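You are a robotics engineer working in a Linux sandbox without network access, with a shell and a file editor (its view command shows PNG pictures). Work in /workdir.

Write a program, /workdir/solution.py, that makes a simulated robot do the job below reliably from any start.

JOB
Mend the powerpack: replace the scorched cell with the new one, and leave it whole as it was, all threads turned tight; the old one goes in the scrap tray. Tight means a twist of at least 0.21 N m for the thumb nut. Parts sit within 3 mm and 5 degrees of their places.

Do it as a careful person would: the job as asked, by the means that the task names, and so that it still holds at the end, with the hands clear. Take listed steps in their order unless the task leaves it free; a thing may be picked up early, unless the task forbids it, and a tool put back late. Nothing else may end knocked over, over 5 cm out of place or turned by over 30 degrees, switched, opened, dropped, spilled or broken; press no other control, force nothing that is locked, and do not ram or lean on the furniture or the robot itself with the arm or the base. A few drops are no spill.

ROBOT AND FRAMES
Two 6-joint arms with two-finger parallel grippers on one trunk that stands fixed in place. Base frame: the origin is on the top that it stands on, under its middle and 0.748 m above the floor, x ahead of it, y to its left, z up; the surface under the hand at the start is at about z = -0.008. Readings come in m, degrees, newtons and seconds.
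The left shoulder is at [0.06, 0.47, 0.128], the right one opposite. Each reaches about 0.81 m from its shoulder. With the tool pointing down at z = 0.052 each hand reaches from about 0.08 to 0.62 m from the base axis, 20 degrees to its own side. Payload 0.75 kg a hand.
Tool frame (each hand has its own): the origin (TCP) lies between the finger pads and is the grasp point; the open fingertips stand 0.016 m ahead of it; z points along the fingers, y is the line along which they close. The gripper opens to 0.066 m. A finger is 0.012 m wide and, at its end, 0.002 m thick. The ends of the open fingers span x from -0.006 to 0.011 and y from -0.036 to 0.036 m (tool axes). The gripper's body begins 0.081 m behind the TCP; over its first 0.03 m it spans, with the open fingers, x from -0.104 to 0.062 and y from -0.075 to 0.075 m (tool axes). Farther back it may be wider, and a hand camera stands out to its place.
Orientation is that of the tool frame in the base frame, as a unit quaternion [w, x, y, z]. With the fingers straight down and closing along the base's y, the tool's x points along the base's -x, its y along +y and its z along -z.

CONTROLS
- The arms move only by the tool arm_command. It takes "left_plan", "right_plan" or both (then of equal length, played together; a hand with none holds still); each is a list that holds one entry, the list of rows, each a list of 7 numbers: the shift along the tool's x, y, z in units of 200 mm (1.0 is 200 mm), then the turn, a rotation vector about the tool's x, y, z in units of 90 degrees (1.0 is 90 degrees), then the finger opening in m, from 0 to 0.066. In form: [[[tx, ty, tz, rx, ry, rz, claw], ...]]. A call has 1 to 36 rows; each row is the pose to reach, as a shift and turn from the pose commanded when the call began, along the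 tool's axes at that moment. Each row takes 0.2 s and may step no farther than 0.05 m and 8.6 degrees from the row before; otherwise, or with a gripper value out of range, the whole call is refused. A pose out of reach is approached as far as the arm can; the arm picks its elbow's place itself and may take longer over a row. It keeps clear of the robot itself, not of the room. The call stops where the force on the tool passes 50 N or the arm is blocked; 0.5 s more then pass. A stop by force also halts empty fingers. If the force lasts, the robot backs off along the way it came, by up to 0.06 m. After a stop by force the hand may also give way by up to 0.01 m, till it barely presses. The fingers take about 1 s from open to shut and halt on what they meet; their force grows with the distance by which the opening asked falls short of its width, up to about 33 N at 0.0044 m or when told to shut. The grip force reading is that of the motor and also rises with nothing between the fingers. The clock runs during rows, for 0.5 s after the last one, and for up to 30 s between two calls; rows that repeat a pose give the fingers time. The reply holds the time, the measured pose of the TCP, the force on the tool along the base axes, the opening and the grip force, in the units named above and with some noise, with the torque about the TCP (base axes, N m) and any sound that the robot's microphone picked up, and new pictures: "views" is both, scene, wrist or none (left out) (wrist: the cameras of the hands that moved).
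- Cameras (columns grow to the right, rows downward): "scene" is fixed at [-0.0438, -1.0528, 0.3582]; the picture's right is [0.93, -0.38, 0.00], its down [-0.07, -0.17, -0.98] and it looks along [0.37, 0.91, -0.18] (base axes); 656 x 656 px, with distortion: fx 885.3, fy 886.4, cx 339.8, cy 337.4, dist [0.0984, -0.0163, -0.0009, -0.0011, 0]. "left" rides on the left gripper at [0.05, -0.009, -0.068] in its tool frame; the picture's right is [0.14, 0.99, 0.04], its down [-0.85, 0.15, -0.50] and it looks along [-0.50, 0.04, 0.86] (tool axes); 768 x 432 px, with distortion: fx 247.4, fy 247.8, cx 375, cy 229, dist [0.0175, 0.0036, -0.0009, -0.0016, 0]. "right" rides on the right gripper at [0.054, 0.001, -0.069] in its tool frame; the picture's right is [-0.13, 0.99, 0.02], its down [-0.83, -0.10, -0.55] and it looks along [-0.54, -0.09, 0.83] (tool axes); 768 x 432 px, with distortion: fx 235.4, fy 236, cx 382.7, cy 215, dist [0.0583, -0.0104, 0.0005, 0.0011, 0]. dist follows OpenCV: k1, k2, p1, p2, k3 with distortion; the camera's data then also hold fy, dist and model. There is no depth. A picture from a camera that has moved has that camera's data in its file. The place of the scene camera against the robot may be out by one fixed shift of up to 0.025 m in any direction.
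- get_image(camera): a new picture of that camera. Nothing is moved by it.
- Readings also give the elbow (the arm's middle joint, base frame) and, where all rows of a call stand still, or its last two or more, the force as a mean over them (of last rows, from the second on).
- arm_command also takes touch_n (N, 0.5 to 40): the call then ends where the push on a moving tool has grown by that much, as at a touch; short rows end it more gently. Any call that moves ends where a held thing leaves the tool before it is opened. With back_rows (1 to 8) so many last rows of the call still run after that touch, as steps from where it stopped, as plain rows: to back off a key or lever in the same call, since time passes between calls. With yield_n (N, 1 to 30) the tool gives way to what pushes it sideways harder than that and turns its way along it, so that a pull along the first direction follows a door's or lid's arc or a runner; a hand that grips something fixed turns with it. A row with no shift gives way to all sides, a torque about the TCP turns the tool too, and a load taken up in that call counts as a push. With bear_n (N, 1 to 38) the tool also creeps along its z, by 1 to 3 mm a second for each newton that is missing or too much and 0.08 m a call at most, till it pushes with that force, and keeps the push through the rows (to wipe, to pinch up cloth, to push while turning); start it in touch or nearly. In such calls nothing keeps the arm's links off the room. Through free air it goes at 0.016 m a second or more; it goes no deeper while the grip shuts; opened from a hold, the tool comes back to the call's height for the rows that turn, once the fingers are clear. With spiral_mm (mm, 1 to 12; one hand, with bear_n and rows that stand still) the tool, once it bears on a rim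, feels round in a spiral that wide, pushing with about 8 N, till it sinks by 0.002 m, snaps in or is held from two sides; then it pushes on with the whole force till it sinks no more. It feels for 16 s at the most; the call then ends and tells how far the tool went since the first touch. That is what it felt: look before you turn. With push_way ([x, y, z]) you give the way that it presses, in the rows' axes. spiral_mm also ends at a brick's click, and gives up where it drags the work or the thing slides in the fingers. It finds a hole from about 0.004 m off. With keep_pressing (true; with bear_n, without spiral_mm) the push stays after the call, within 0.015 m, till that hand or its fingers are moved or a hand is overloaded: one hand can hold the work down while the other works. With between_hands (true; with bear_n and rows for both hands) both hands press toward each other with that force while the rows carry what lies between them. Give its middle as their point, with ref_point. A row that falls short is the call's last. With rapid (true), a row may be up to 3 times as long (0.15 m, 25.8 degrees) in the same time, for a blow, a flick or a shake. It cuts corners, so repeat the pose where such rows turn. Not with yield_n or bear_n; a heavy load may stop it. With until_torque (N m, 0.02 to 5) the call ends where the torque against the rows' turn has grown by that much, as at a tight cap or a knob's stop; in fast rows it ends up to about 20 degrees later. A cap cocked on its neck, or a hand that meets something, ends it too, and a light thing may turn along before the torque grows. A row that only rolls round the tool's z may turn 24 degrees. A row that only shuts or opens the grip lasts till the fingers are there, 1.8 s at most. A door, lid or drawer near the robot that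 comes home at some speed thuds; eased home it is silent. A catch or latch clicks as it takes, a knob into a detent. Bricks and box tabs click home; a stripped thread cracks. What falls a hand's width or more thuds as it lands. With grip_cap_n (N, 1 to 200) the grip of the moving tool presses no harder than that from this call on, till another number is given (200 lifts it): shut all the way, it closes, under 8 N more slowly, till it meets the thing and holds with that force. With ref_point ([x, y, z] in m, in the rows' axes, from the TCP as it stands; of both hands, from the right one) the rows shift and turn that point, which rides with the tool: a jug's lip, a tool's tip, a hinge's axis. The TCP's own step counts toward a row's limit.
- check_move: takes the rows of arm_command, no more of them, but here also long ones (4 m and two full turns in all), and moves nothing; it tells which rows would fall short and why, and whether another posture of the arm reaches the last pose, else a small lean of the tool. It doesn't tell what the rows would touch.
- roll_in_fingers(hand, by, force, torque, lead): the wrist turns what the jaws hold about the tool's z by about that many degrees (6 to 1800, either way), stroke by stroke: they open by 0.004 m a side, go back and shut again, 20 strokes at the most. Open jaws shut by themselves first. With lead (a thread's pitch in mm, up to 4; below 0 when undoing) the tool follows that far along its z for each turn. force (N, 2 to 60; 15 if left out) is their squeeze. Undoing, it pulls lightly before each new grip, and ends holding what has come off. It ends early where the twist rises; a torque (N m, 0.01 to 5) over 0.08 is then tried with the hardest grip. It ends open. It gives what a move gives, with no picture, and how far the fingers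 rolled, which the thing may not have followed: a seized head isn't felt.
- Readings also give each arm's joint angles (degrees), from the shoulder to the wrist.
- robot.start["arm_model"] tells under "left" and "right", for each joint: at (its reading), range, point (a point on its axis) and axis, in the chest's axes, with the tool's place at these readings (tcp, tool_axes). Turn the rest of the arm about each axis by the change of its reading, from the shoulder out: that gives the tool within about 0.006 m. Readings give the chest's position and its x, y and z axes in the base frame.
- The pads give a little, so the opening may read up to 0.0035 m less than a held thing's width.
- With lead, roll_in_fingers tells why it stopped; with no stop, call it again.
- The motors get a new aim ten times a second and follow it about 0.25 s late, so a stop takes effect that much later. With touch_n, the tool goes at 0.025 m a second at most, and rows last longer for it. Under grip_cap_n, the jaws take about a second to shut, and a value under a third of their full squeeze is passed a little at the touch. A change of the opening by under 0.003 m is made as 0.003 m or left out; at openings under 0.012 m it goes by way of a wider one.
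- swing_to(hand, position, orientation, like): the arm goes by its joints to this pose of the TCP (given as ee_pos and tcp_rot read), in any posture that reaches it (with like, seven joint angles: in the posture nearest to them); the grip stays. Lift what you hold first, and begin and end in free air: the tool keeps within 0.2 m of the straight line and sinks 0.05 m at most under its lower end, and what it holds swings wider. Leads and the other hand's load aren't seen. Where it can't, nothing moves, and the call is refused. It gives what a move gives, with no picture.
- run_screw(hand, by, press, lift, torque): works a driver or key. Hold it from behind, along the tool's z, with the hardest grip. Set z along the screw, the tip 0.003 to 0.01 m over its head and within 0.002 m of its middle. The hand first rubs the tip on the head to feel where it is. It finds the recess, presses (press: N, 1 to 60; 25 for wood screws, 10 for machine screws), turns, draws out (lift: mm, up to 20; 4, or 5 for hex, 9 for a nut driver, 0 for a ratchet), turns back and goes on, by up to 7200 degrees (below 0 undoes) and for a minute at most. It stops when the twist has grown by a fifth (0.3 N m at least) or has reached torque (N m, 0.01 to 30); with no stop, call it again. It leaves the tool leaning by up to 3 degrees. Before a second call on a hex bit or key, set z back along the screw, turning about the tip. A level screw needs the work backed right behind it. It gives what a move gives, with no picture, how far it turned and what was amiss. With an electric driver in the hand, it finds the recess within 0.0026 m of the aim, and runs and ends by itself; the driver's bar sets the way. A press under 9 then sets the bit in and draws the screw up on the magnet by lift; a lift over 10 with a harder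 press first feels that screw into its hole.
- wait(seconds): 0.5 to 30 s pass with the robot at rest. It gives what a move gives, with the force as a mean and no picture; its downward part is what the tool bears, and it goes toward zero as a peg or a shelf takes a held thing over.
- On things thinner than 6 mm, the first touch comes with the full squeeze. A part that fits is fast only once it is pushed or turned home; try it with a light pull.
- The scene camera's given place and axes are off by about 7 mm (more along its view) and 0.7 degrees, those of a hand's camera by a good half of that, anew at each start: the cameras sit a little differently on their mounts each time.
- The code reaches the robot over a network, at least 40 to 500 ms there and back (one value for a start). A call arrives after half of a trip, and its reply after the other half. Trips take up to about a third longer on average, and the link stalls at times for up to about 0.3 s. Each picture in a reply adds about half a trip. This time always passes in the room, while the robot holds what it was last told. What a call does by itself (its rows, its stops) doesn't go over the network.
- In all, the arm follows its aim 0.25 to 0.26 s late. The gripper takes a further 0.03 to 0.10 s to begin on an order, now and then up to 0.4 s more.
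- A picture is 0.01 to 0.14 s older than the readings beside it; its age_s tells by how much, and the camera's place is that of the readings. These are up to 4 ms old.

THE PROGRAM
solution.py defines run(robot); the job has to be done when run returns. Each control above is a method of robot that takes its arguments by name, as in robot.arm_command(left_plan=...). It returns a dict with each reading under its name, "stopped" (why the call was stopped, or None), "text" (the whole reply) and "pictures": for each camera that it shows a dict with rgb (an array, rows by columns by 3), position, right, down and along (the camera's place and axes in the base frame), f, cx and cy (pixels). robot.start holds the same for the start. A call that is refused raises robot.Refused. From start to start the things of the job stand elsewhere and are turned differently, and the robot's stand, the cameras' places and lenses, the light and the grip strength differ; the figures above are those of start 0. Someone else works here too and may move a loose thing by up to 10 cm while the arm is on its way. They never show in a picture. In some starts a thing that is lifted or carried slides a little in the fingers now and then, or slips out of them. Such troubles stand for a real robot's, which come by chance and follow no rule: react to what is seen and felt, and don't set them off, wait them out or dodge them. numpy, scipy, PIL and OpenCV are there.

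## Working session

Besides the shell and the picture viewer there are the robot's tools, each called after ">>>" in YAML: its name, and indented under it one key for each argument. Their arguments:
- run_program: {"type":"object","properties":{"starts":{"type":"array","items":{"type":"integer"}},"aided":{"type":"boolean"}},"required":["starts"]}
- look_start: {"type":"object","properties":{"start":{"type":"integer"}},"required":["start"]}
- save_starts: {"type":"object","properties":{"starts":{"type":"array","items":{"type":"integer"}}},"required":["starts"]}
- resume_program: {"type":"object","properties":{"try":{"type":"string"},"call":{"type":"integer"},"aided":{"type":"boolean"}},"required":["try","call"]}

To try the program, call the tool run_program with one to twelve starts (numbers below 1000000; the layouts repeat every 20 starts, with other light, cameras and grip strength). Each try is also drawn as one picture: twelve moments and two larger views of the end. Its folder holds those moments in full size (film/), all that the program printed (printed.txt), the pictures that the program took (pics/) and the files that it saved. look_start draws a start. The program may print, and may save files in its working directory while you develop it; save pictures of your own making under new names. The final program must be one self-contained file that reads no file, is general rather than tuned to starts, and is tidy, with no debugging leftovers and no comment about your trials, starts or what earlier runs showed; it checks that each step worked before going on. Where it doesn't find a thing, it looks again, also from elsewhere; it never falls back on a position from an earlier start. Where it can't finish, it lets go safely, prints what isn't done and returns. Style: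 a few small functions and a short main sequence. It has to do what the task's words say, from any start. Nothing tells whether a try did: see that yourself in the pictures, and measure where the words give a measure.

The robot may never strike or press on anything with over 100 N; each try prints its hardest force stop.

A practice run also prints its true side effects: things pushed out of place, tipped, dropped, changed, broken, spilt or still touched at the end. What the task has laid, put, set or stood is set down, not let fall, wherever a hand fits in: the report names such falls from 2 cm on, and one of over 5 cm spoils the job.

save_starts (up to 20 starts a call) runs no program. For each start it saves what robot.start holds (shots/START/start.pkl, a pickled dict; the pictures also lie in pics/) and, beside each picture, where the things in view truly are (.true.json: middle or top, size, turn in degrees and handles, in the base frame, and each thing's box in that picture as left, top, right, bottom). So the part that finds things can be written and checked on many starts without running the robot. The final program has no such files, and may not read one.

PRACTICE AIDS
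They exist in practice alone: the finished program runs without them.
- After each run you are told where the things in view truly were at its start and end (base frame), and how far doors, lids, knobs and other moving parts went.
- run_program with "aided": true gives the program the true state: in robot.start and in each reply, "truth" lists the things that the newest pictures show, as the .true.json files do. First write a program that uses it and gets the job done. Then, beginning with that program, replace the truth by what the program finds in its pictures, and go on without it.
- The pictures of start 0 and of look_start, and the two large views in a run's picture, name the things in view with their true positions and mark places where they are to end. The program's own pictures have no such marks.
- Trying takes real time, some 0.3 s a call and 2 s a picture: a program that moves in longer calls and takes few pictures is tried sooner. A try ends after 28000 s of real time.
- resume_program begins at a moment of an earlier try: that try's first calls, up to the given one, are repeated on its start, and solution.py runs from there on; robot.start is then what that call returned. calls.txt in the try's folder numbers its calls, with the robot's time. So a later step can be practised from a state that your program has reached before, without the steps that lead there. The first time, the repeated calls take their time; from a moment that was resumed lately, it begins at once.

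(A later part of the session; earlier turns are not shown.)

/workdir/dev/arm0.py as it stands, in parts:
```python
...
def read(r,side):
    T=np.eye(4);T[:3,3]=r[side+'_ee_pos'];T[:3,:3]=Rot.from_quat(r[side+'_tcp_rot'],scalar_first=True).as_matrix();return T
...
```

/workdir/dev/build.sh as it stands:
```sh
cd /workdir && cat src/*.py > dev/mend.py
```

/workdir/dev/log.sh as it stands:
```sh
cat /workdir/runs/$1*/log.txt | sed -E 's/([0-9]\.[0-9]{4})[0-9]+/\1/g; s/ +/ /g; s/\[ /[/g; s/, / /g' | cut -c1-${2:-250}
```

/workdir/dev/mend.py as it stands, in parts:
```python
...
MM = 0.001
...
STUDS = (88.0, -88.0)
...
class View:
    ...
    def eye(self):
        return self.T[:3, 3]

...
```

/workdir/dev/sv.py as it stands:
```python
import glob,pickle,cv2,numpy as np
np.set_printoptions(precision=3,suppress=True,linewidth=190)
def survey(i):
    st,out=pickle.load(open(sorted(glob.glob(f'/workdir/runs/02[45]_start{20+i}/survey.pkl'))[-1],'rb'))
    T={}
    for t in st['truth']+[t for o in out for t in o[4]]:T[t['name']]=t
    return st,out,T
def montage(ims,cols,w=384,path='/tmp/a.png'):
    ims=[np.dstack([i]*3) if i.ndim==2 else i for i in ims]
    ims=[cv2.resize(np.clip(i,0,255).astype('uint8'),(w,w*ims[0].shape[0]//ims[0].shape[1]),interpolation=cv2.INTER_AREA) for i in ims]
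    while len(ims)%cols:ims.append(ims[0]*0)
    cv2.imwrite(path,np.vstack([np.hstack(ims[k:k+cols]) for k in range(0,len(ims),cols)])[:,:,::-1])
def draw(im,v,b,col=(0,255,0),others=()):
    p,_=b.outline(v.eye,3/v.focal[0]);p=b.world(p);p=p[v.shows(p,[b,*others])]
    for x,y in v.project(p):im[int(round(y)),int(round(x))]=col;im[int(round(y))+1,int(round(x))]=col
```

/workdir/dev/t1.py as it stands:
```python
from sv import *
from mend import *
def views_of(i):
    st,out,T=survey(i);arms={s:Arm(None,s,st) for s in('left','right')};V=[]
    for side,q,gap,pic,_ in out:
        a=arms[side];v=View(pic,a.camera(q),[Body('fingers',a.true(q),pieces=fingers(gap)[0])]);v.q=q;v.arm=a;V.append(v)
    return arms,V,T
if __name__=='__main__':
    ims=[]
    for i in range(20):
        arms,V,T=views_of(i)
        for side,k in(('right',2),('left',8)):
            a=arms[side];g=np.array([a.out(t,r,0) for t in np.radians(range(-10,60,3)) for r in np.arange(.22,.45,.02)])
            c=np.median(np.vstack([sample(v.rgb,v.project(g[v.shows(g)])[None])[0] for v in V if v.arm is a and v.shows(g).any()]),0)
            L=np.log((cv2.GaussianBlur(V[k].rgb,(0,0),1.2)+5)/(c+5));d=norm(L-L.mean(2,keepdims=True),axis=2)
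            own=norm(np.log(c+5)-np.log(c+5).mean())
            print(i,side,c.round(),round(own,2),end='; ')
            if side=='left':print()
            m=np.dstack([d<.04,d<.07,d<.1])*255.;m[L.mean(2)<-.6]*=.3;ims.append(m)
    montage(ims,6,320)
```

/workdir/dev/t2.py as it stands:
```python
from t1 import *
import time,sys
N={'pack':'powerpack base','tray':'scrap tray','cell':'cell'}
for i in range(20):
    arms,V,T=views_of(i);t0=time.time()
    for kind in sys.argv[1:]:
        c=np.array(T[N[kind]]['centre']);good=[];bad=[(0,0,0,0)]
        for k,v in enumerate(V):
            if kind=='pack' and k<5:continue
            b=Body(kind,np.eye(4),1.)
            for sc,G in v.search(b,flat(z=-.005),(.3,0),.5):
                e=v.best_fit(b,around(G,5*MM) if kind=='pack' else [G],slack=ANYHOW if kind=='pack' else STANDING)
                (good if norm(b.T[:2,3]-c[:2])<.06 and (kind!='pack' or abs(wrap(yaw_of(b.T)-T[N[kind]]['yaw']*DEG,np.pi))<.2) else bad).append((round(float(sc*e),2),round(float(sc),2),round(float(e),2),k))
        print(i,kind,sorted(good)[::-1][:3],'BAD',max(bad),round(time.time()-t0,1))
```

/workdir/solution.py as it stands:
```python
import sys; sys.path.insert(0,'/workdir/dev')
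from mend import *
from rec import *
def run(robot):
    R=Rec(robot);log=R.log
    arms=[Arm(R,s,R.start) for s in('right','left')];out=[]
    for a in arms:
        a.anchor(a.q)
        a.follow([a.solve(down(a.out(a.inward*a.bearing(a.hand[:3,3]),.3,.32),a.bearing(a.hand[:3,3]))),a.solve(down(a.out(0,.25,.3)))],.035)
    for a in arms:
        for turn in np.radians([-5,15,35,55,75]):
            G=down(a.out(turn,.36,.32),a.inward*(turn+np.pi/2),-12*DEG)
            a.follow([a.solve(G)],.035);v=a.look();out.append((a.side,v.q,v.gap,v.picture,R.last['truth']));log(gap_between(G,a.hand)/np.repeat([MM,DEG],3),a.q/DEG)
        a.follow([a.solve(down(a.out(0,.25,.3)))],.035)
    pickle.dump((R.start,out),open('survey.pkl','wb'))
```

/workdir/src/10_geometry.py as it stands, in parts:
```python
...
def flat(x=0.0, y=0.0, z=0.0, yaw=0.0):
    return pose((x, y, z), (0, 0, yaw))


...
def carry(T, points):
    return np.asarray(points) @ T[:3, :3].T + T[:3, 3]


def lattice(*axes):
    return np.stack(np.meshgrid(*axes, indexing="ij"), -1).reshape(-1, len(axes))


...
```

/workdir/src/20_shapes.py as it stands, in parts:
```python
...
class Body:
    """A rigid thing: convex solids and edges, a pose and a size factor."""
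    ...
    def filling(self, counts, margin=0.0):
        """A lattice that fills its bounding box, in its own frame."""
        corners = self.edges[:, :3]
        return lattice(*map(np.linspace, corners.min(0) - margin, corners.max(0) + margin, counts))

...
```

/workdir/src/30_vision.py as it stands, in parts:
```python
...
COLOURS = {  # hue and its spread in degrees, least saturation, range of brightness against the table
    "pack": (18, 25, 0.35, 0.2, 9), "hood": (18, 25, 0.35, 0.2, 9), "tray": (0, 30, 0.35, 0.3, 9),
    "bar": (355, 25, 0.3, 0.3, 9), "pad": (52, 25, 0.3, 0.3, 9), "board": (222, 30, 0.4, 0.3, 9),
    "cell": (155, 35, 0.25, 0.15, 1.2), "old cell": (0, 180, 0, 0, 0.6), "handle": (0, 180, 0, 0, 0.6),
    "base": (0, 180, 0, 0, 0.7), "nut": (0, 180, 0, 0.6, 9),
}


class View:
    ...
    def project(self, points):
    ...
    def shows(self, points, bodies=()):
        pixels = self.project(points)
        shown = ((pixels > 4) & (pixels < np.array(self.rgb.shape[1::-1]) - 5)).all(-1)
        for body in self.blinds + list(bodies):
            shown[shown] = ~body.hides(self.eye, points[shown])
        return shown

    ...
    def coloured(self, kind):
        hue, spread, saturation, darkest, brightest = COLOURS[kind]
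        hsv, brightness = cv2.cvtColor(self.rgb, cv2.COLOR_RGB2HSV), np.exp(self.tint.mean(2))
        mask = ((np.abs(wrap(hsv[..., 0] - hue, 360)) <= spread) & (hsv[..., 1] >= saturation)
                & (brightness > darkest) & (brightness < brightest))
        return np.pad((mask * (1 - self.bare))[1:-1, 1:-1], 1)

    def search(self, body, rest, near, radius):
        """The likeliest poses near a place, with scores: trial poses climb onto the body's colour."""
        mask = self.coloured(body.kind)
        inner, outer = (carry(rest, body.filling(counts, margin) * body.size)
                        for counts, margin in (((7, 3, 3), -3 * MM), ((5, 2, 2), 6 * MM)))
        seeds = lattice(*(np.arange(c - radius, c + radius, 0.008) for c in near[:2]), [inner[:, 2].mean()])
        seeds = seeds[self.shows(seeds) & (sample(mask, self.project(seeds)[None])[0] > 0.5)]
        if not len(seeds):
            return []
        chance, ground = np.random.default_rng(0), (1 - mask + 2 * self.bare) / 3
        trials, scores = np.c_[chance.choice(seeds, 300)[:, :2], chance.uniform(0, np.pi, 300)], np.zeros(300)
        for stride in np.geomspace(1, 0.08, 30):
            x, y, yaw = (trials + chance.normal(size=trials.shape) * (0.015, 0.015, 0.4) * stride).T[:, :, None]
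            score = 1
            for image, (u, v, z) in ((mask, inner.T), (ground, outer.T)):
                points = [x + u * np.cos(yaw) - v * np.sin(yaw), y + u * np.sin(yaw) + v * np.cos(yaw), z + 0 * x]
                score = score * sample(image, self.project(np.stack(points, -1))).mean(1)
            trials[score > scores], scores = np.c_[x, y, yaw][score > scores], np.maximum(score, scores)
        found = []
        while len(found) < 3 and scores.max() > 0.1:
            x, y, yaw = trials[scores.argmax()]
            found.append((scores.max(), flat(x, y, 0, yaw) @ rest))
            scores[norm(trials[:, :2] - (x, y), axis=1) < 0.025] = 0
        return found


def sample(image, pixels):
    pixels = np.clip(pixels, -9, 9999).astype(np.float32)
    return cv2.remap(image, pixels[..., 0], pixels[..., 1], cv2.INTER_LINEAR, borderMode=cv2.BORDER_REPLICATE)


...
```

View /tmp/a.png

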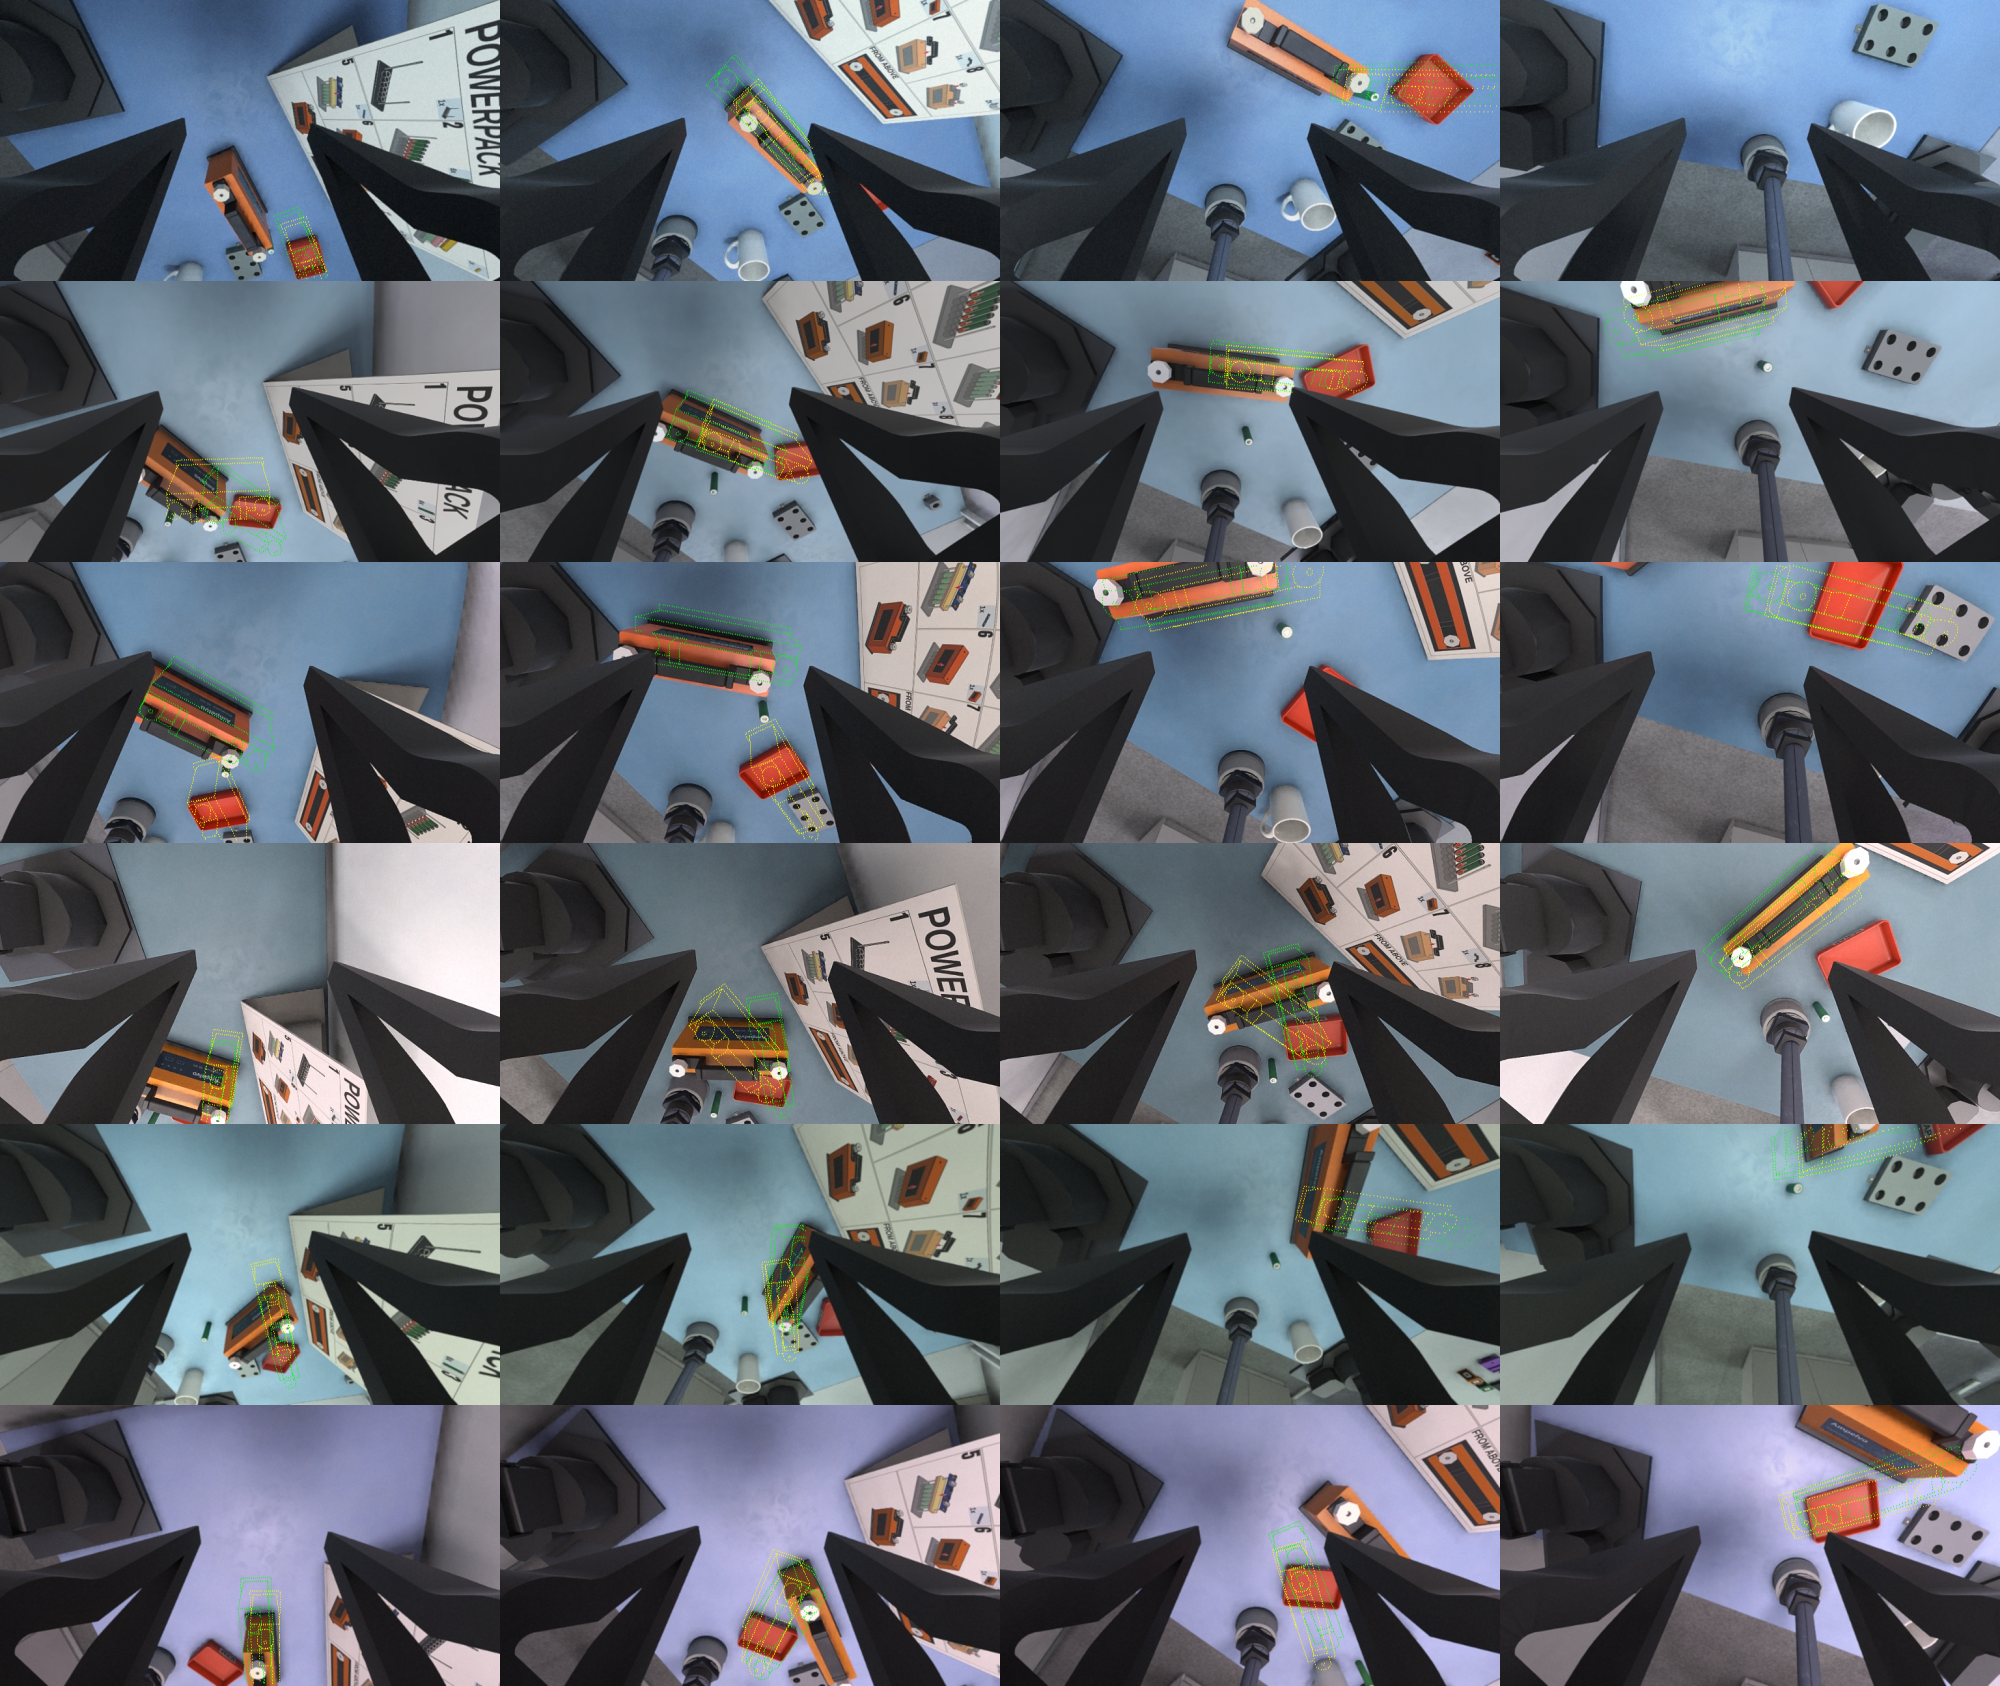

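```bash
cd /workdir && python3 - <<'EOF'
s=open('src/30_vision.py').read()
old=s[s.index("    def search("):s.index("def sample(")]
new='''    def probes(self, body):
        """Groups of the body's points, each with the mask on which it should lie."""
        inside = body.filling((7, 3, 3), -3 * MM)
        parts = PACK_COLOURS if body.kind == "pack" else [(body.kind, inside)]
        groups = [(self.coloured(kind), points) for kind, points in parts] + [(1 - self.bare, inside)]
        groups.append(((1 - groups[0][0] + 2 * self.bare) / 3, body.filling((5, 2, 2), 6 * MM)))
        return [(cv2.GaussianBlur(mask, (0, 0), 2) + 0.02, points) for mask, points in groups]

    def search(self, body, rest, near, radius):
        """The likeliest poses near a place, with scores: trial poses climb onto the body's colours."""
        probes = [(mask, carry(rest, points * body.size)) for mask, points in self.probes(body)]
        seeds = lattice(*(np.arange(c - radius, c + radius, 0.008) for c in near[:2]), [probes[0][1][:, 2].mean()])
        seeds = seeds[self.shows(seeds) & (sample(probes[0][0], self.project(seeds)[None])[0] > 0.4)]
        if not len(seeds):
            return []
        chance, scores = np.random.default_rng(0), np.zeros(400)
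        trials = np.c_[chance.choice(seeds, 400)[:, :2], chance.uniform((-0.015, 0), (0.015, np.pi), (400, 2))]
        for stride in np.geomspace(1, 0.05, 40):
            tried, score = trials + chance.normal(size=trials.shape) * (0.015, 0.015, 0, 0.4) * stride, 1
            x, y, z, yaw = tried.T[:, :, None]
            for mask, points in probes:
                places = x + 1j * y + points @ (1, 1j, 0) * np.exp(1j * yaw)
                score *= sample(mask, self.project(np.dstack([places.real, places.imag, z + points[:, 2]]))).mean(1)
            trials[score > scores], scores = tried[score > scores], np.maximum(score, scores)
        found = []
        while len(found) < 3 and scores.max() > 0.04:
            best = trials[scores.argmax()]
            found.append((scores.max(), flat(*best) @ rest))
            scores[norm(trials[:, :2] - best[:2], axis=1) < 0.025] = 0
        return found


'''
s=s.replace(old,new)
s=s.replace('''    "pack": (18, 25, 0.35, 0.2, 9), "hood"''','''    "hood"''')
s=s.replace('''"nut": (0, 180, 0, 0.6, 9),
}
''','''"nut": (0, 180, 0, 0.9, 9),
}
PACK_COLOURS = [("hood", lattice(np.linspace(-100, 100, 9), (-22, 22), [106]) * MM),
                ("handle", lattice(np.linspace(-45, 45, 5), (-7, 7), [140]) * MM),
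                *[("nut", lattice((x - 7, x + 7), (-7, 7), [133]) * MM) for x in STUDS]]
''')
open('src/30_vision.py','w').write(s)
EOF
sh dev/build.sh; cd dev; sed -i 's/<.06 and/<.09 and/' t2.py; python3 t2.py pack tray cell
```

```text
0 pack [(0.33, 0.44, 0.75, 7), (0.24, 0.33, 0.74, 6), (0.19, 0.24, 0.78, 8)] BAD (0, 0, 0, 0) 1.2
0 tray [(0.35, 0.62, 0.55, 2), (0.31, 0.41, 0.75, 1), (0.28, 0.56, 0.5, 6)] BAD (0.16, 0.33, 0.49, 7) 2.5
0 cell [(0.36, 0.45, 0.8, 0), (0.35, 0.57, 0.62, 3), (0.34, 0.47, 0.73, 1)] BAD (0.04, 0.12, 0.32, 6) 3.5
1 pack [(0.12, 0.14, 0.89, 9), (0.11, 0.18, 0.61, 7), (0.05, 0.07, 0.74, 8)] BAD (0.02, 0.06, 0.32, 8) 1.4
1 tray [(0.41, 0.55, 0.75, 4), (0.41, 0.54, 0.77, 8), (0.4, 0.61, 0.65, 9)] BAD (0.14, 0.4, 0.35, 1) 2.7
1 cell [(0.48, 0.69, 0.7, 0), (0.46, 0.73, 0.64, 1), (0.42, 0.58, 0.73, 0)] BAD (0.0, 0.67, 0.0, 6) 3.6
2 pack [(0.44, 0.61, 0.72, 8), (0.12, 0.16, 0.76, 7), (0.1, 0.12, 0.8, 9)] BAD (0.01, 0.07, 0.09, 7) 1.5
2 tray [(0.4, 0.55, 0.72, 6), (0.37, 0.52, 0.71, 1), (0.36, 0.51, 0.71, 0)] BAD (0.17, 0.45, 0.38, 2) 2.8
2 cell [(0.46, 0.62, 0.74, 2), (0.45, 0.65, 0.7, 3), (0.44, 0.69, 0.64, 4)] BAD (0.0, 0.37, 0.0, 0) 3.9
3 pack [(0.43, 0.57, 0.75, 7), (0.32, 0.48, 0.66, 6), (0.14, 0.23, 0.61, 6)] BAD (0.01, 0.04, 0.18, 8) 1.4
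3 tray [(0.46, 0.64, 0.72, 2), (0.39, 0.76, 0.52, 3), (0.35, 0.6, 0.58, 9)] BAD (0.15, 0.4, 0.38, 1) 2.8
3 cell [(0.5, 0.71, 0.71, 2), (0.47, 0.73, 0.65, 3), (0.45, 0.69, 0.65, 9)] BAD (0.0, 0.32, 0.0, 7) 3.4
4 pack [(0.3, 0.44, 0.68, 8), (0.13, 0.18, 0.72, 7), (0.01, 0.04, 0.24, 6)] BAD (0.01, 0.08, 0.17, 8) 1.2
4 tray [(0.42, 0.49, 0.85, 9), (0.35, 0.54, 0.65, 4), (0.33, 0.5, 0.66, 7)] BAD (0.17, 0.37, 0.45, 7) 2.6
4 cell [(0.49, 0.67, 0.73, 4), (0.41, 0.57, 0.71, 2), (0.33, 0.51, 0.65, 2)] BAD (0.0, 0.6, 0.0, 1) 3.4
5 pack [(0.3, 0.39, 0.75, 8), (0.05, 0.09, 0.58, 5), (0.03, 0.04, 0.63, 7)] BAD (0.01, 0.06, 0.14, 8) 1.2
5 tray [(0.54, 0.64, 0.84, 3), (0.48, 0.59, 0.82, 9), (0.45, 0.57, 0.79, 6)] BAD (0.17, 0.34, 0.51, 8) 2.6
5 cell [(0.42, 0.54, 0.77, 1), (0.41, 0.68, 0.61, 9), (0.41, 0.59, 0.69, 7)] BAD (0.03, 0.09, 0.3, 7) 3.7
6 pack [(0.5, 0.6, 0.84, 9), (0.14, 0.19, 0.75, 7), (0.12, 0.15, 0.8, 8)] BAD (0.02, 0.12, 0.17, 8) 1.8
6 tray [(0.43, 0.72, 0.59, 4), (0.42, 0.68, 0.62, 3), (0.33, 0.53, 0.63, 8)] BAD (0.23, 0.39, 0.58, 8) 3.2
6 cell [(0.43, 0.57, 0.76, 8), (0.42, 0.6, 0.7, 7), (0.42, 0.55, 0.76, 9)] BAD (0, 0, 0, 0) 4.1
7 pack [(0.11, 0.13, 0.87, 9), (0.08, 0.12, 0.69, 8), (0.07, 0.1, 0.7, 7)] BAD (0.01, 0.07, 0.2, 8) 1.3
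7 tray [(0.61, 0.74, 0.82, 3), (0.49, 0.67, 0.73, 2), (0.42, 0.58, 0.73, 1)] BAD (0.23, 0.35, 0.67, 4) 2.7
7 cell [(0.51, 0.66, 0.77, 2), (0.48, 0.61, 0.78, 0), (0.44, 0.59, 0.74, 1)] BAD (0.03, 0.12, 0.28, 7) 3.7
8 pack [(0.4, 0.53, 0.77, 8), (0.2, 0.3, 0.68, 7), (0.11, 0.17, 0.65, 6)] BAD (0.04, 0.18, 0.2, 6) 1.7
8 tray [(0.4, 0.72, 0.55, 9), (0.38, 0.53, 0.72, 7), (0.33, 0.63, 0.53, 4)] BAD (0.15, 0.44, 0.34, 1) 3.0
8 cell [(0.55, 0.69, 0.79, 7), (0.51, 0.76, 0.67, 9), (0.51, 0.68, 0.74, 7)] BAD (0, 0, 0, 0) 3.5
9 pack [(0.2, 0.31, 0.65, 5), (0.13, 0.2, 0.69, 6), (0.11, 0.17, 0.67, 5)] BAD (0.01, 0.08, 0.19, 8) 1.4
9 tray [(0.36, 0.46, 0.8, 3), (0.34, 0.59, 0.58, 2), (0.27, 0.47, 0.57, 1)] BAD (0.2, 0.34, 0.59, 9) 2.6
9 cell [(0.34, 0.63, 0.54, 2), (0.33, 0.58, 0.56, 7), (0.33, 0.53, 0.62, 9)] BAD (0.28, 0.47, 0.61, 0) 3.6
10 pack [(0.18, 0.26, 0.7, 7), (0.17, 0.23, 0.71, 6), (0.11, 0.16, 0.71, 6)] BAD (0.01, 0.08, 0.18, 5) 1.5
10 tray [(0.48, 0.67, 0.72, 3), (0.42, 0.53, 0.79, 2), (0.37, 0.67, 0.55, 9)] BAD (0.19, 0.28, 0.67, 8) 2.8
10 cell [(0.37, 0.51, 0.73, 1), (0.36, 0.57, 0.63, 2), (0.35, 0.59, 0.59, 1)] BAD (0.0, 0.17, 0.0, 8) 3.8
11 pack [(0.41, 0.5, 0.81, 9), (0.26, 0.39, 0.67, 8), (0.15, 0.27, 0.57, 7)] BAD (0.02, 0.05, 0.29, 6) 1.3
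11 tray [(0.48, 0.62, 0.78, 2), (0.43, 0.51, 0.84, 1), (0.4, 0.48, 0.83, 0)] BAD (0.17, 0.38, 0.46, 2) 2.7
11 cell [(0.4, 0.55, 0.72, 1), (0.39, 0.56, 0.69, 2), (0.39, 0.53, 0.73, 0)] BAD (0.03, 0.09, 0.32, 2) 3.6
12 pack [(0.35, 0.43, 0.82, 8), (0.21, 0.29, 0.73, 6), (0.19, 0.25, 0.77, 7)] BAD (0.02, 0.1, 0.15, 9) 1.5
12 tray [(0.59, 0.72, 0.82, 4), (0.44, 0.71, 0.62, 9), (0.41, 0.6, 0.68, 2)] BAD (0.18, 0.36, 0.51, 8) 2.8
12 cell [(0.44, 0.68, 0.64, 4), (0.31, 0.46, 0.67, 8), (0.29, 0.49, 0.6, 8)] BAD (0.17, 0.35, 0.47, 8) 3.3
13 pack [(0.19, 0.28, 0.67, 9), (0.15, 0.21, 0.7, 7), (0.11, 0.15, 0.73, 8)] BAD (0.02, 0.06, 0.32, 8) 1.1
13 tray [(0.38, 0.69, 0.54, 2), (0.23, 0.63, 0.37, 1), (0.23, 0.41, 0.56, 8)] BAD (0.19, 0.4, 0.47, 8) 2.4
13 cell [(0.39, 0.51, 0.76, 3), (0.36, 0.5, 0.73, 2), (0.34, 0.47, 0.73, 1)] BAD (0, 0, 0, 0) 3.3
14 pack [(0.24, 0.33, 0.71, 7), (0.1, 0.15, 0.69, 6), (0.06, 0.11, 0.55, 6)] BAD (0.02, 0.07, 0.24, 6) 1.2
14 tray [(0.45, 0.64, 0.71, 1), (0.4, 0.6, 0.66, 0), (0.36, 0.57, 0.64, 2)] BAD (0.22, 0.39, 0.55, 8) 2.6
14 cell [(0.44, 0.6, 0.73, 2), (0.41, 0.62, 0.66, 3), (0.39, 0.58, 0.67, 1)] BAD (0.24, 0.49, 0.49, 6) 3.5
15 pack [(0.36, 0.51, 0.71, 7), (0.3, 0.42, 0.71, 6), (0.18, 0.25, 0.71, 6)] BAD (0.02, 0.08, 0.29, 8) 1.5
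15 tray [(0.45, 0.66, 0.68, 4), (0.3, 0.59, 0.51, 9), (0.26, 0.53, 0.49, 7)] BAD (0.13, 0.29, 0.45, 2) 2.9
15 cell [(0.36, 0.6, 0.59, 4), (0.29, 0.45, 0.64, 8), (0.26, 0.39, 0.67, 8)] BAD (0.08, 0.43, 0.19, 9) 3.7
16 pack [(0.03, 0.08, 0.37, 6), (0.01, 0.05, 0.25, 6), (0.01, 0.04, 0.2, 7)] BAD (0.01, 0.07, 0.18, 8) 1.1
16 tray [(0.43, 0.76, 0.57, 2), (0.41, 0.62, 0.67, 1), (0.38, 0.52, 0.73, 3)] BAD (0.28, 0.32, 0.88, 4) 2.5
16 cell [(0.3, 0.63, 0.47, 3), (0.3, 0.59, 0.51, 7), (0.27, 0.52, 0.53, 4)] BAD (0.0, 0.22, 0.0, 9) 3.0
17 pack [(0.23, 0.3, 0.75, 7), (0.08, 0.11, 0.75, 7)] BAD (0.02, 0.1, 0.22, 7) 1.2
17 tray [(0.43, 0.57, 0.74, 9), (0.4, 0.6, 0.67, 4), (0.32, 0.58, 0.56, 3)] BAD (0.13, 0.35, 0.37, 5) 2.5
17 cell [(0.34, 0.57, 0.6, 4), (0.34, 0.48, 0.71, 8), (0.32, 0.45, 0.7, 8)] BAD (0.02, 0.08, 0.23, 2) 2.9
18 pack [(0.42, 0.49, 0.86, 9), (0.23, 0.31, 0.73, 6), (0.2, 0.26, 0.76, 7)] BAD (0.02, 0.1, 0.2, 6) 1.4
18 tray [(0.37, 0.59, 0.63, 3), (0.36, 0.47, 0.75, 9), (0.28, 0.53, 0.53, 8)] BAD (0.15, 0.37, 0.41, 0) 2.8
18 cell [(0.44, 0.66, 0.66, 7), (0.43, 0.66, 0.65, 7), (0.4, 0.6, 0.66, 2)] BAD (0, 0, 0, 0) 3.4
19 pack [(0.16, 0.24, 0.68, 6), (0.1, 0.17, 0.63, 7), (0.04, 0.07, 0.54, 6)] BAD (0.02, 0.07, 0.24, 7) 1.3
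19 tray [(0.49, 0.6, 0.83, 2), (0.46, 0.64, 0.71, 8), (0.36, 0.59, 0.61, 8)] BAD (0.38, 0.45, 0.86, 4) 2.7
19 cell [(0.42, 0.67, 0.62, 4), (0.33, 0.49, 0.67, 7), (0.31, 0.45, 0.69, 5)] BAD (0, 0, 0, 0) 3.7
```

```bash
cd /workdir/dev; cat > t3.py <<'EOF'
from t1 import *
ims=[]
for i in (16,):
    arms,V,T=views_of(i)
    for v in V[5:]+V[1:4]:
        b=Body('pack',np.eye(4),1.);im=v.picture['rgb'].copy()
        for (sc,G),c in zip(v.search(b,flat(z=-.005),(.3,0),.5),((0,255,0),)):
            b.T=G;draw(im,v,b,c)
        ims+=[im,255*np.dstack([v.coloured(k) for k in('hood','nut','handle')])]
montage(ims,4,500)
EOF
python3 t3.py
```

```text
(no output)
```

View /tmp/a.png

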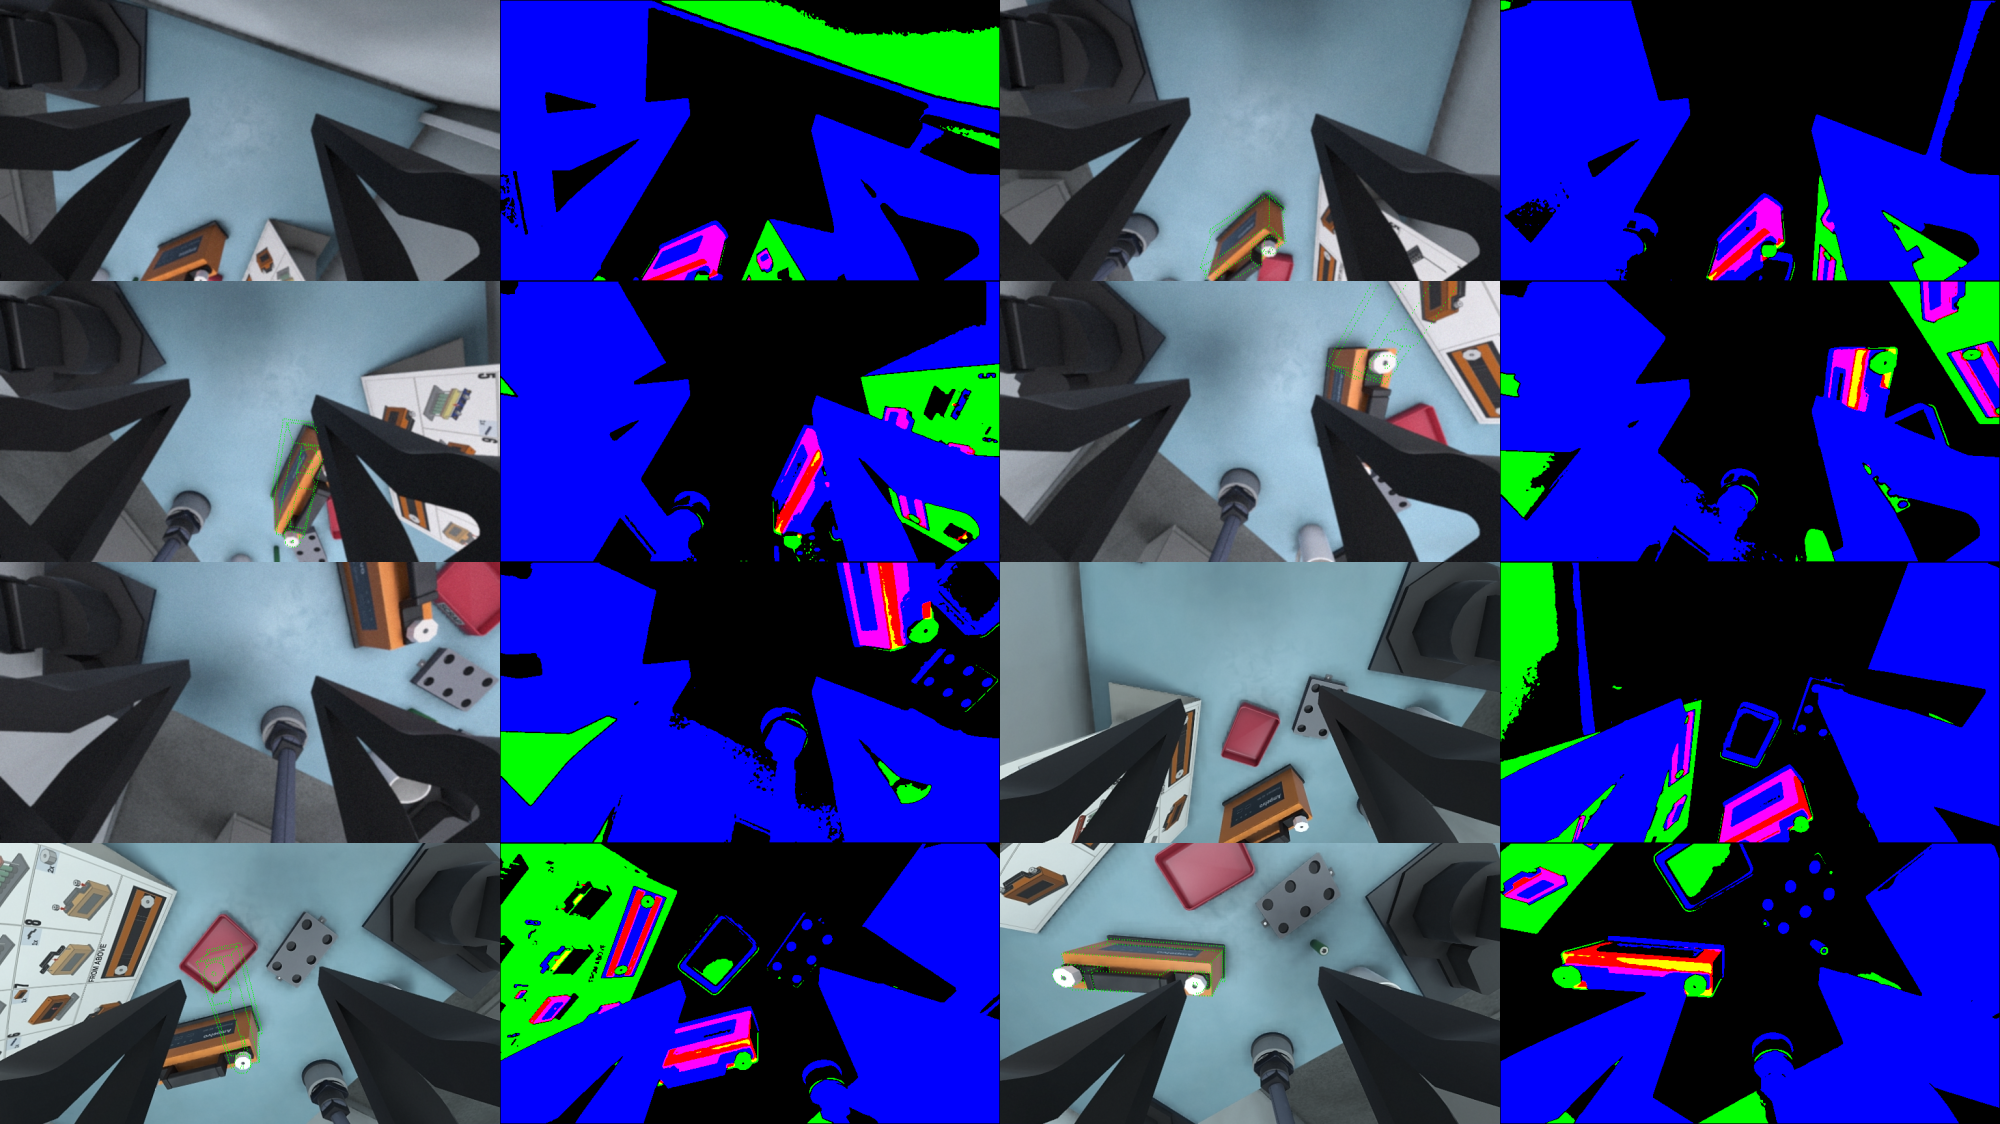

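```bash
cd /workdir && sh dev/log.sh 014 200 | grep -v "head pan" | head -32; sh dev/log.sh 015 200 | grep -v "head pan" | head -36; cat runs/022_start0/solution.py | tail -22; sh dev/log.sh 007_start0 200| tail -12
```

```text
[4 p1] base 0.7 0.7 [355.9913 122.3123 -7.7109 -0.0792 0.1172 -80.3081] [-0.0051 0.0002 -0. -0.0004 -0.0001 -0.0039] [(' base' [0.355 0.123 0.056] -80.0 0)]
[6 p2] cell 0.5 [362.2266 86.0291 0.8879 0.1108 -0.1168 -80.8979]
[15 p3] grip 0.0165 [-0.3272 -0.0858 -2.9311 -0.0098 0.1498 0.0044] fit 0.39 [0.339 -0.2985 0.112 -0.1293 0.2156 -0.1222]
[17 p4] [(' base' [0.355 0.123 0.056] -80.0 0) (' cell' [0.36 0.088 0.128] -81.0 0)]
[18 p5] 0.4963 [356.3283 121.6236 -8.2313 -0.1872 -0.1509 -80.2858]
[22 p6] held 0.49 [0.2973 0.2138 -0.4445 0.0518 0.0291 -0.2269] [(' base' [0.355 0.123 0.056] -80.0 0) ('cell' [0.344 0.184 0.034] -80.0 0) ('cell' [0.349 0.159 0.034] -80.0 0) ('cell' [0.353 0.135 0.
[24 p6] settled True 2 [1.0981 -0.8074 7.7538 -0.6175 -0.6964 -0.1157]
[25 p6] dipped [-0.8123 1.2927 -8.8356 0.5988 0.4457 0.0373]
[27 p7] home [-0.3018 0.3973 -0.7347 0.4409 0.3818 0.0752]
[31 p8] base 0.71 0.71 [356.1823 122.1036 -7.9553 0.0018 0.1135 -80.3109] [-0.0104 0.0053 0.0001 -0.0001 -0.0001 -0.0026] [(' base' [0.355 0.123 0.056] -80.0 0)]
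[33 p9] bar 0.94 [241.8284 149.3594 -6.8834 0.1207 0.0902 -90.4649]
[41 p10] grip 0.0349 [-0.8488 -0.1043 -0.591 -0.0622 0.1701 0.1778] fit 0.92 [0.2788 -0.9841 -0.9378 -0.3617 -0.1583 0.06 ]
[44 p11] held 0.87 [0.6802 -0.0629 -1.0742 -0.5545 0.3773 0.2248] [(' base' [0.355 0.123 0.056] -80.0 0) ('t bar' [0.356 0.122 0.134] -80.0 1)]
[44 p11] settled True 0 [0.2374 -0.1989 10.2948 -0.5415 -0.6346 -0.2101]
[45 p11] dipped [-1.0236 0.415 -11.9597 1.0973 1.1084 -0.134 ]
[47 p12] home [0.4418 -0.6321 1.0103 0.2472 0.2579 -0.0677]
[51 p13] base 0.94 0.91 [356.1687 122.2769 -7.2979 0.0558 0.4879 -80.3374] [-0.1012 0.0023 -0.0007 -0.0005 -0.0005 0.0186] [(' base' [0.355 0.123 0.056] -80.0 0) ('t bar' [0.356 0.122 0.071] -80.0 0)]
[53 p14] pad 0.92 [169.7164 150.2319 -7.7269 -0.0051 -0.0183 -90.1489]
[59 p15] grip 0.0348 [0.0908 0.2224 0.3873 -0.0287 0.0845 -0.0726] fit 0.92 [0.4045 -0.0322 -0.0226 -0.1443 -0.0905 0.0699]
[62 p16] held 0.87 [0.2706 0.0129 -0.0972 0.1922 -0.0135 0.0799] [(' base' [0.355 0.123 0.056] -80.0 0) ('r pad' [0.356 0.122 0.139] -80.0 1)]
[63 p16] settled True 1 [0.4315 0.1006 11.8699 -0.9372 -0.9566 -0.1176]
[64 p16] dipped [0.009 0.8464 -9.7969 1.1717 0.7775 -0.0071]
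[66 p17] home [0.1196 -0.1483 -0.6553 0.3011 0.2198 0.0713]
[70 p18] base 0.92 0.92 [355.9487 122.1119 -7.3661 -0.1321 0.4859 -80.343 ] [-0.0443 -0.094 -0.0002 0.0009 -0.0002 -0.044 ] [(' base' [0.355 0.123 0.056] -80.0 0) ('r pad' [0.356 0.122 0.08] -80.0 0)]
[72 p19] board 0.84 [102.6068 151.0298 -7.1422 0.0819 0.0408 -90.1686]
[81 p20] grip 0.0 [-0.842 -0.5552 0.9537 -0.3115 0.0281 -0.0177] fit 0.01 [0.1093 0.0052 0.0605 -0.0092 0.1279 0.0049]
[84 p21] held 0.16 [-0.3454 -0.0038 0.5913 -1.7386 0.4373 -0.2 ] [(' base' [0.355 0.123 0.056] -80.0 0) ('board' [0.194 0.15 -0.002] -92.0 0)]
[87 p21] settled True 3 [0.1164 0.2517 10.4038 -0.9415 -0.8825 -0.0951]
[88 p21] dipped [0.2378 0.2432 -9.0265 0.7294 0.7424 -0.0313]
[90 p22] home [0.7372 -0.3567 -0.4572 0.3812 0.2203 -0.0316]
[94 p23] base 0.51 0.82 [355.8991 122.1261 -5.6086 -1.5325 0.3958 -80.416 ] [0.1206 -0.1183 -0.0015 -0.0002 0.0001 -0.0313] [(' base' [0.355 0.123 0.056] -80.0 0) ('board' [0.194 0.15 -0.002] -92.0 0)
[96 p24] hood 0.88 [356.2389 577.792 -7.0535 0.0173 0.3203 -0.2687]
[4 p1] base 0.89 0.89 [355.9 122.32 -7.09 0.48 0.03 -80.33] [-0.06 0.11 0. -0. -0. -0. ] [(' base' [0.355 0.123 0.056] -80.0 0) ('r pad' [0.355 0.122 0.08] -80.0 0)]
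[6 p2] board 0.86 [194.48 150.09 -7.29 0.15 0.13 -92.57]
[12 p3] grip 0.0389 [-1.02 -0.76 0.76 -0.36 0.04 -0.01] fit 0.72 [0.07 -1.14 -0.98 0.15 -0.6 -0.07]
[16 p4] held 0.69 [0.05 0.01 -0.03 -0.71 0.05 -0.02] [(' base' [0.355 0.123 0.056] -80.0 0) ('board' [0.353 0.122 0.139] -80.0 0)]
[19 p4] settled True 3 [-0.2 -0.12 7.89 -0.92 -0.87 -0.01]
[20 p4] dipped [0.12 0.51 -8.83 0.7 0.65 -0.06]
[22 p5] home [1.03 0.17 -1.33 0.07 0.18 -0.01]
[26 p6] base 0.87 0.91 [356.28 121.96 -7.48 0.19 0.12 -80.29] [0.06 0.07 0. -0. 0. 0.04] [(' base' [0.355 0.123 0.056] -80.0 0) ('board' [0.355 0.122 0.091] -80.0 0)]
[28 p7] hood 0.89 [356.49 578.3 -7.31 0.03 0.32 -0.23]
[35 p8] grip 0.0556 [-0.73 -0.26 -0.17 -0.18 -0.17 0.06] fit 0.92 [0.38 -0.22 -0.16 0.13 0.05 -0. ]
[40 p9] held 0.9 [-0.26 0.44 -0.13 0.26 -0.17 0. ] [(' base' [0.355 0.123 0.056] -80.0 0) (' hood' [0.355 0.123 0.082] -80.0 1)]
[42 p9] settled True 2 [0.43 -0.12 6.52 -0.82 -0.81 0.03]
[43 p9] dipped [0.02 -0.15 -9.21 0.61 0.55 0.09]
[45 p10] home [0.46 -0.7 -0.09 0.31 0.21 0.03]
[49 p11] base 0.89 0.6 [356.35 121.59 -8.2 -0.02 -0.15 -80.26] [-0.07 -0.14 -0. 0. -0. 0.07] [(' base' [0.355 0.123 0.056] -80.0 0) (' hood' [0.356 0.122 0.051] -80.0 0)]
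[51 p12] handle 0.79 [354.38 499.84 -7.36 0.23 -0.11 -0.07]
[55 p13] grip 0.0229 [-0.57 -0.36 -0.97 -0.03 0.1 -0.11] fit 0.59 [-0.04 -0.31 -0.78 0.6 -0.64 -0.01]
[59 p14] held 0.63 [0.53 0.09 -0.4 0.14 -0.07 0.01] [(' base' [0.355 0.123 0.056] -80.0 0) ('andle' [0.355 0.123 0.148] -80.0 0)]
[62 p14] settled True 3 [-0.21 -0.04 7.31 -1.01 -0.74 0.02]
[63 p14] dipped [0.22 0.33 0.06 -0.23 -0.26 -0.02]
[65 p15] wiggled [0.8 1.28 -9.41 0.84 0.33 0.24]
[66 p15] home [0.51 1.41 -0.51 0.41 0.14 0.18]
[70 p16] base 0.85 0.59 [356.21 123.09 -8.23 0.09 -0.04 -80.4 ] [-0.62 -0.38 0. 0. -0. 0.05] [(' base' [0.355 0.123 0.056] -80.0 0) ('andle' [0.356 0.123 0.118] -80.0 0)]
[72 p17] nut 0.65 [357.44 419.77 -8.47 0.42 -0.08 -167.51]
[83 p18] grip 0.0258 [1.14 -0.24 1.03 -0.2 -0.65 -0.02] fit 0.6 [0.24 0.04 0.5 0.39 0.41 0.2 ]
[88 p18] True
[89 p19] [(' base' [0.355 0.123 0.056] -80.0 0) ('b nut' [0.34 0.21 0.137] -42.0 2) ('b nut' [0.403 0.421 0.0] 104.0 0)]
[90 p19] dipped [0.28 -0.59 1.08 -0.35 -0.47 -0.18]
[91 p20] [('b nut' [0.34 0.209 0.13] -42.0 1) ('b nut' [0.403 0.421 0.0] 104.0 0)]
[92 p20] 0 True [-0.16 -1.44 1.16] 0.0258 [-0.1 0.48 -0.21 -0.15 0.16 -0.47] [-0.23 -0.13 0.07] -157.2973
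[94 p21] 0.1446 [-88.66 -0.28 121.86 -0.02 0.04 33.72] [(' base' [0.355 0.123 0.056] -80.0 0) ('b nut' [0.339 0.204 0.125] -54.0 42) ('b nut' [0.403 0.421 0.0] 104.0 0)]
[95 p21] 1 True [1.65 -2.81 -0.14] 0.0297 [-0.09 0.26 -0.09 -0.09 0.62 -0.59] [0.07 0.17 0.07] -157.1798
[96 p21] arm_command heard: thud
[97 p22] 0.2307 [-86.27 -0.25 122.34 -0.25 0.08 26.38] [(' base' [0.361 0.127 0.056] -76.0 0) ('b nut' [0.451 0.329 0.0] -3.0 0) ('b nut' [0.403 0.421 0.0] 104.0 0)]
[98 p22] arm_command STOP stopped in row 18 (left hand): the held thing left the tool; the commanded pose is now the measured one
[98 p22] 2 False [2.52 -0.01 -3.39] 0.0 [0. 0. 0. 0. 0. 0.] [0.14 0.19 0.04] -157.5722
        go(flat(z=z)@G,G[2,3]+z)
        if z>.03:a.slide(flat(z=.02)@G)
        a.follow([a.hover(G,.012)]);v=look();b.T=a.hand@b.held;s=v.fit(b,slack=np.r_[1,3,1,1,1,2]*U);log(' held',round(s,2),twist(inv(a.hand@b.held)@b.T)/U,tr(k,'base'))
        n=R.n;ok=a.settle(G,pt);log(' settled',ok,R.n-n,gap_between(G@pose(pt),a.hand@pose(pt))/U)
        a.dip(G,pt,beyond=1.2*DEG);log(' dipped',gap_between(G@pose(pt),a.hand@pose(pt))/U);look()
        for i in range(3):
            if a.hand[2,3]<G[2,3]-.004:break
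            J=a.forward(a.q)[1][[0,1,5],3:]
            a.play([a.aim+np.r_[0,0,0,np.linalg.solve(J,min(1,t/10,(35-t)/10)*np.array([.005*np.cos(t*1.),.005*np.sin(t*1.),2.5*DEG*np.sin(t*.62)]))] for t in range(36)])
            log(' wiggled',gap_between(G@pose(pt),a.hand@pose(pt))/U)
        else:raise Trouble('miss')
        a.slide(flat(z=-.002)@H,pace=.008);log(' home',gap_between(H,a.hand)/U)
        poise(min(OPEN,(WIDE[k]+10)*MM));a.slide(flat(z=.05)@H);a.claw=OPEN
    G=a.hand;err=lambda:gap_between(G,a.hand)/U;r6=np.eye(6)[5]*a.inward
    def step(d):
        a.play([a.aim+r6*d*DEG]*3);look();log(round((a.aim-a.q)[5]/DEG,2),a.reply['left_wrist_torque'][2],round(a.q[5]/DEG,2),a.gap,err()[:3],[t[1:] for t in tr('nut','base')[:2]]);return abs((a.aim-a.q)[5])/DEG
    a.play([a.poised()+r6*x*DEG for x in range(0,151,15)])
    for k in range(30):
        if step(7)>2:break
    for k in range(5):step(2)
    t=a.aim.copy();t[1]=a.q[1]+6*DEG;t[2]+=1.1*DEG;a.play(list(np.linspace(a.aim,t,6)));log('press',err(),a.reply['left_wrist_force'])
    for k in range(12):step(2)cat: '/workdir/runs/007_start0*/log.txt': No such file or directory
```

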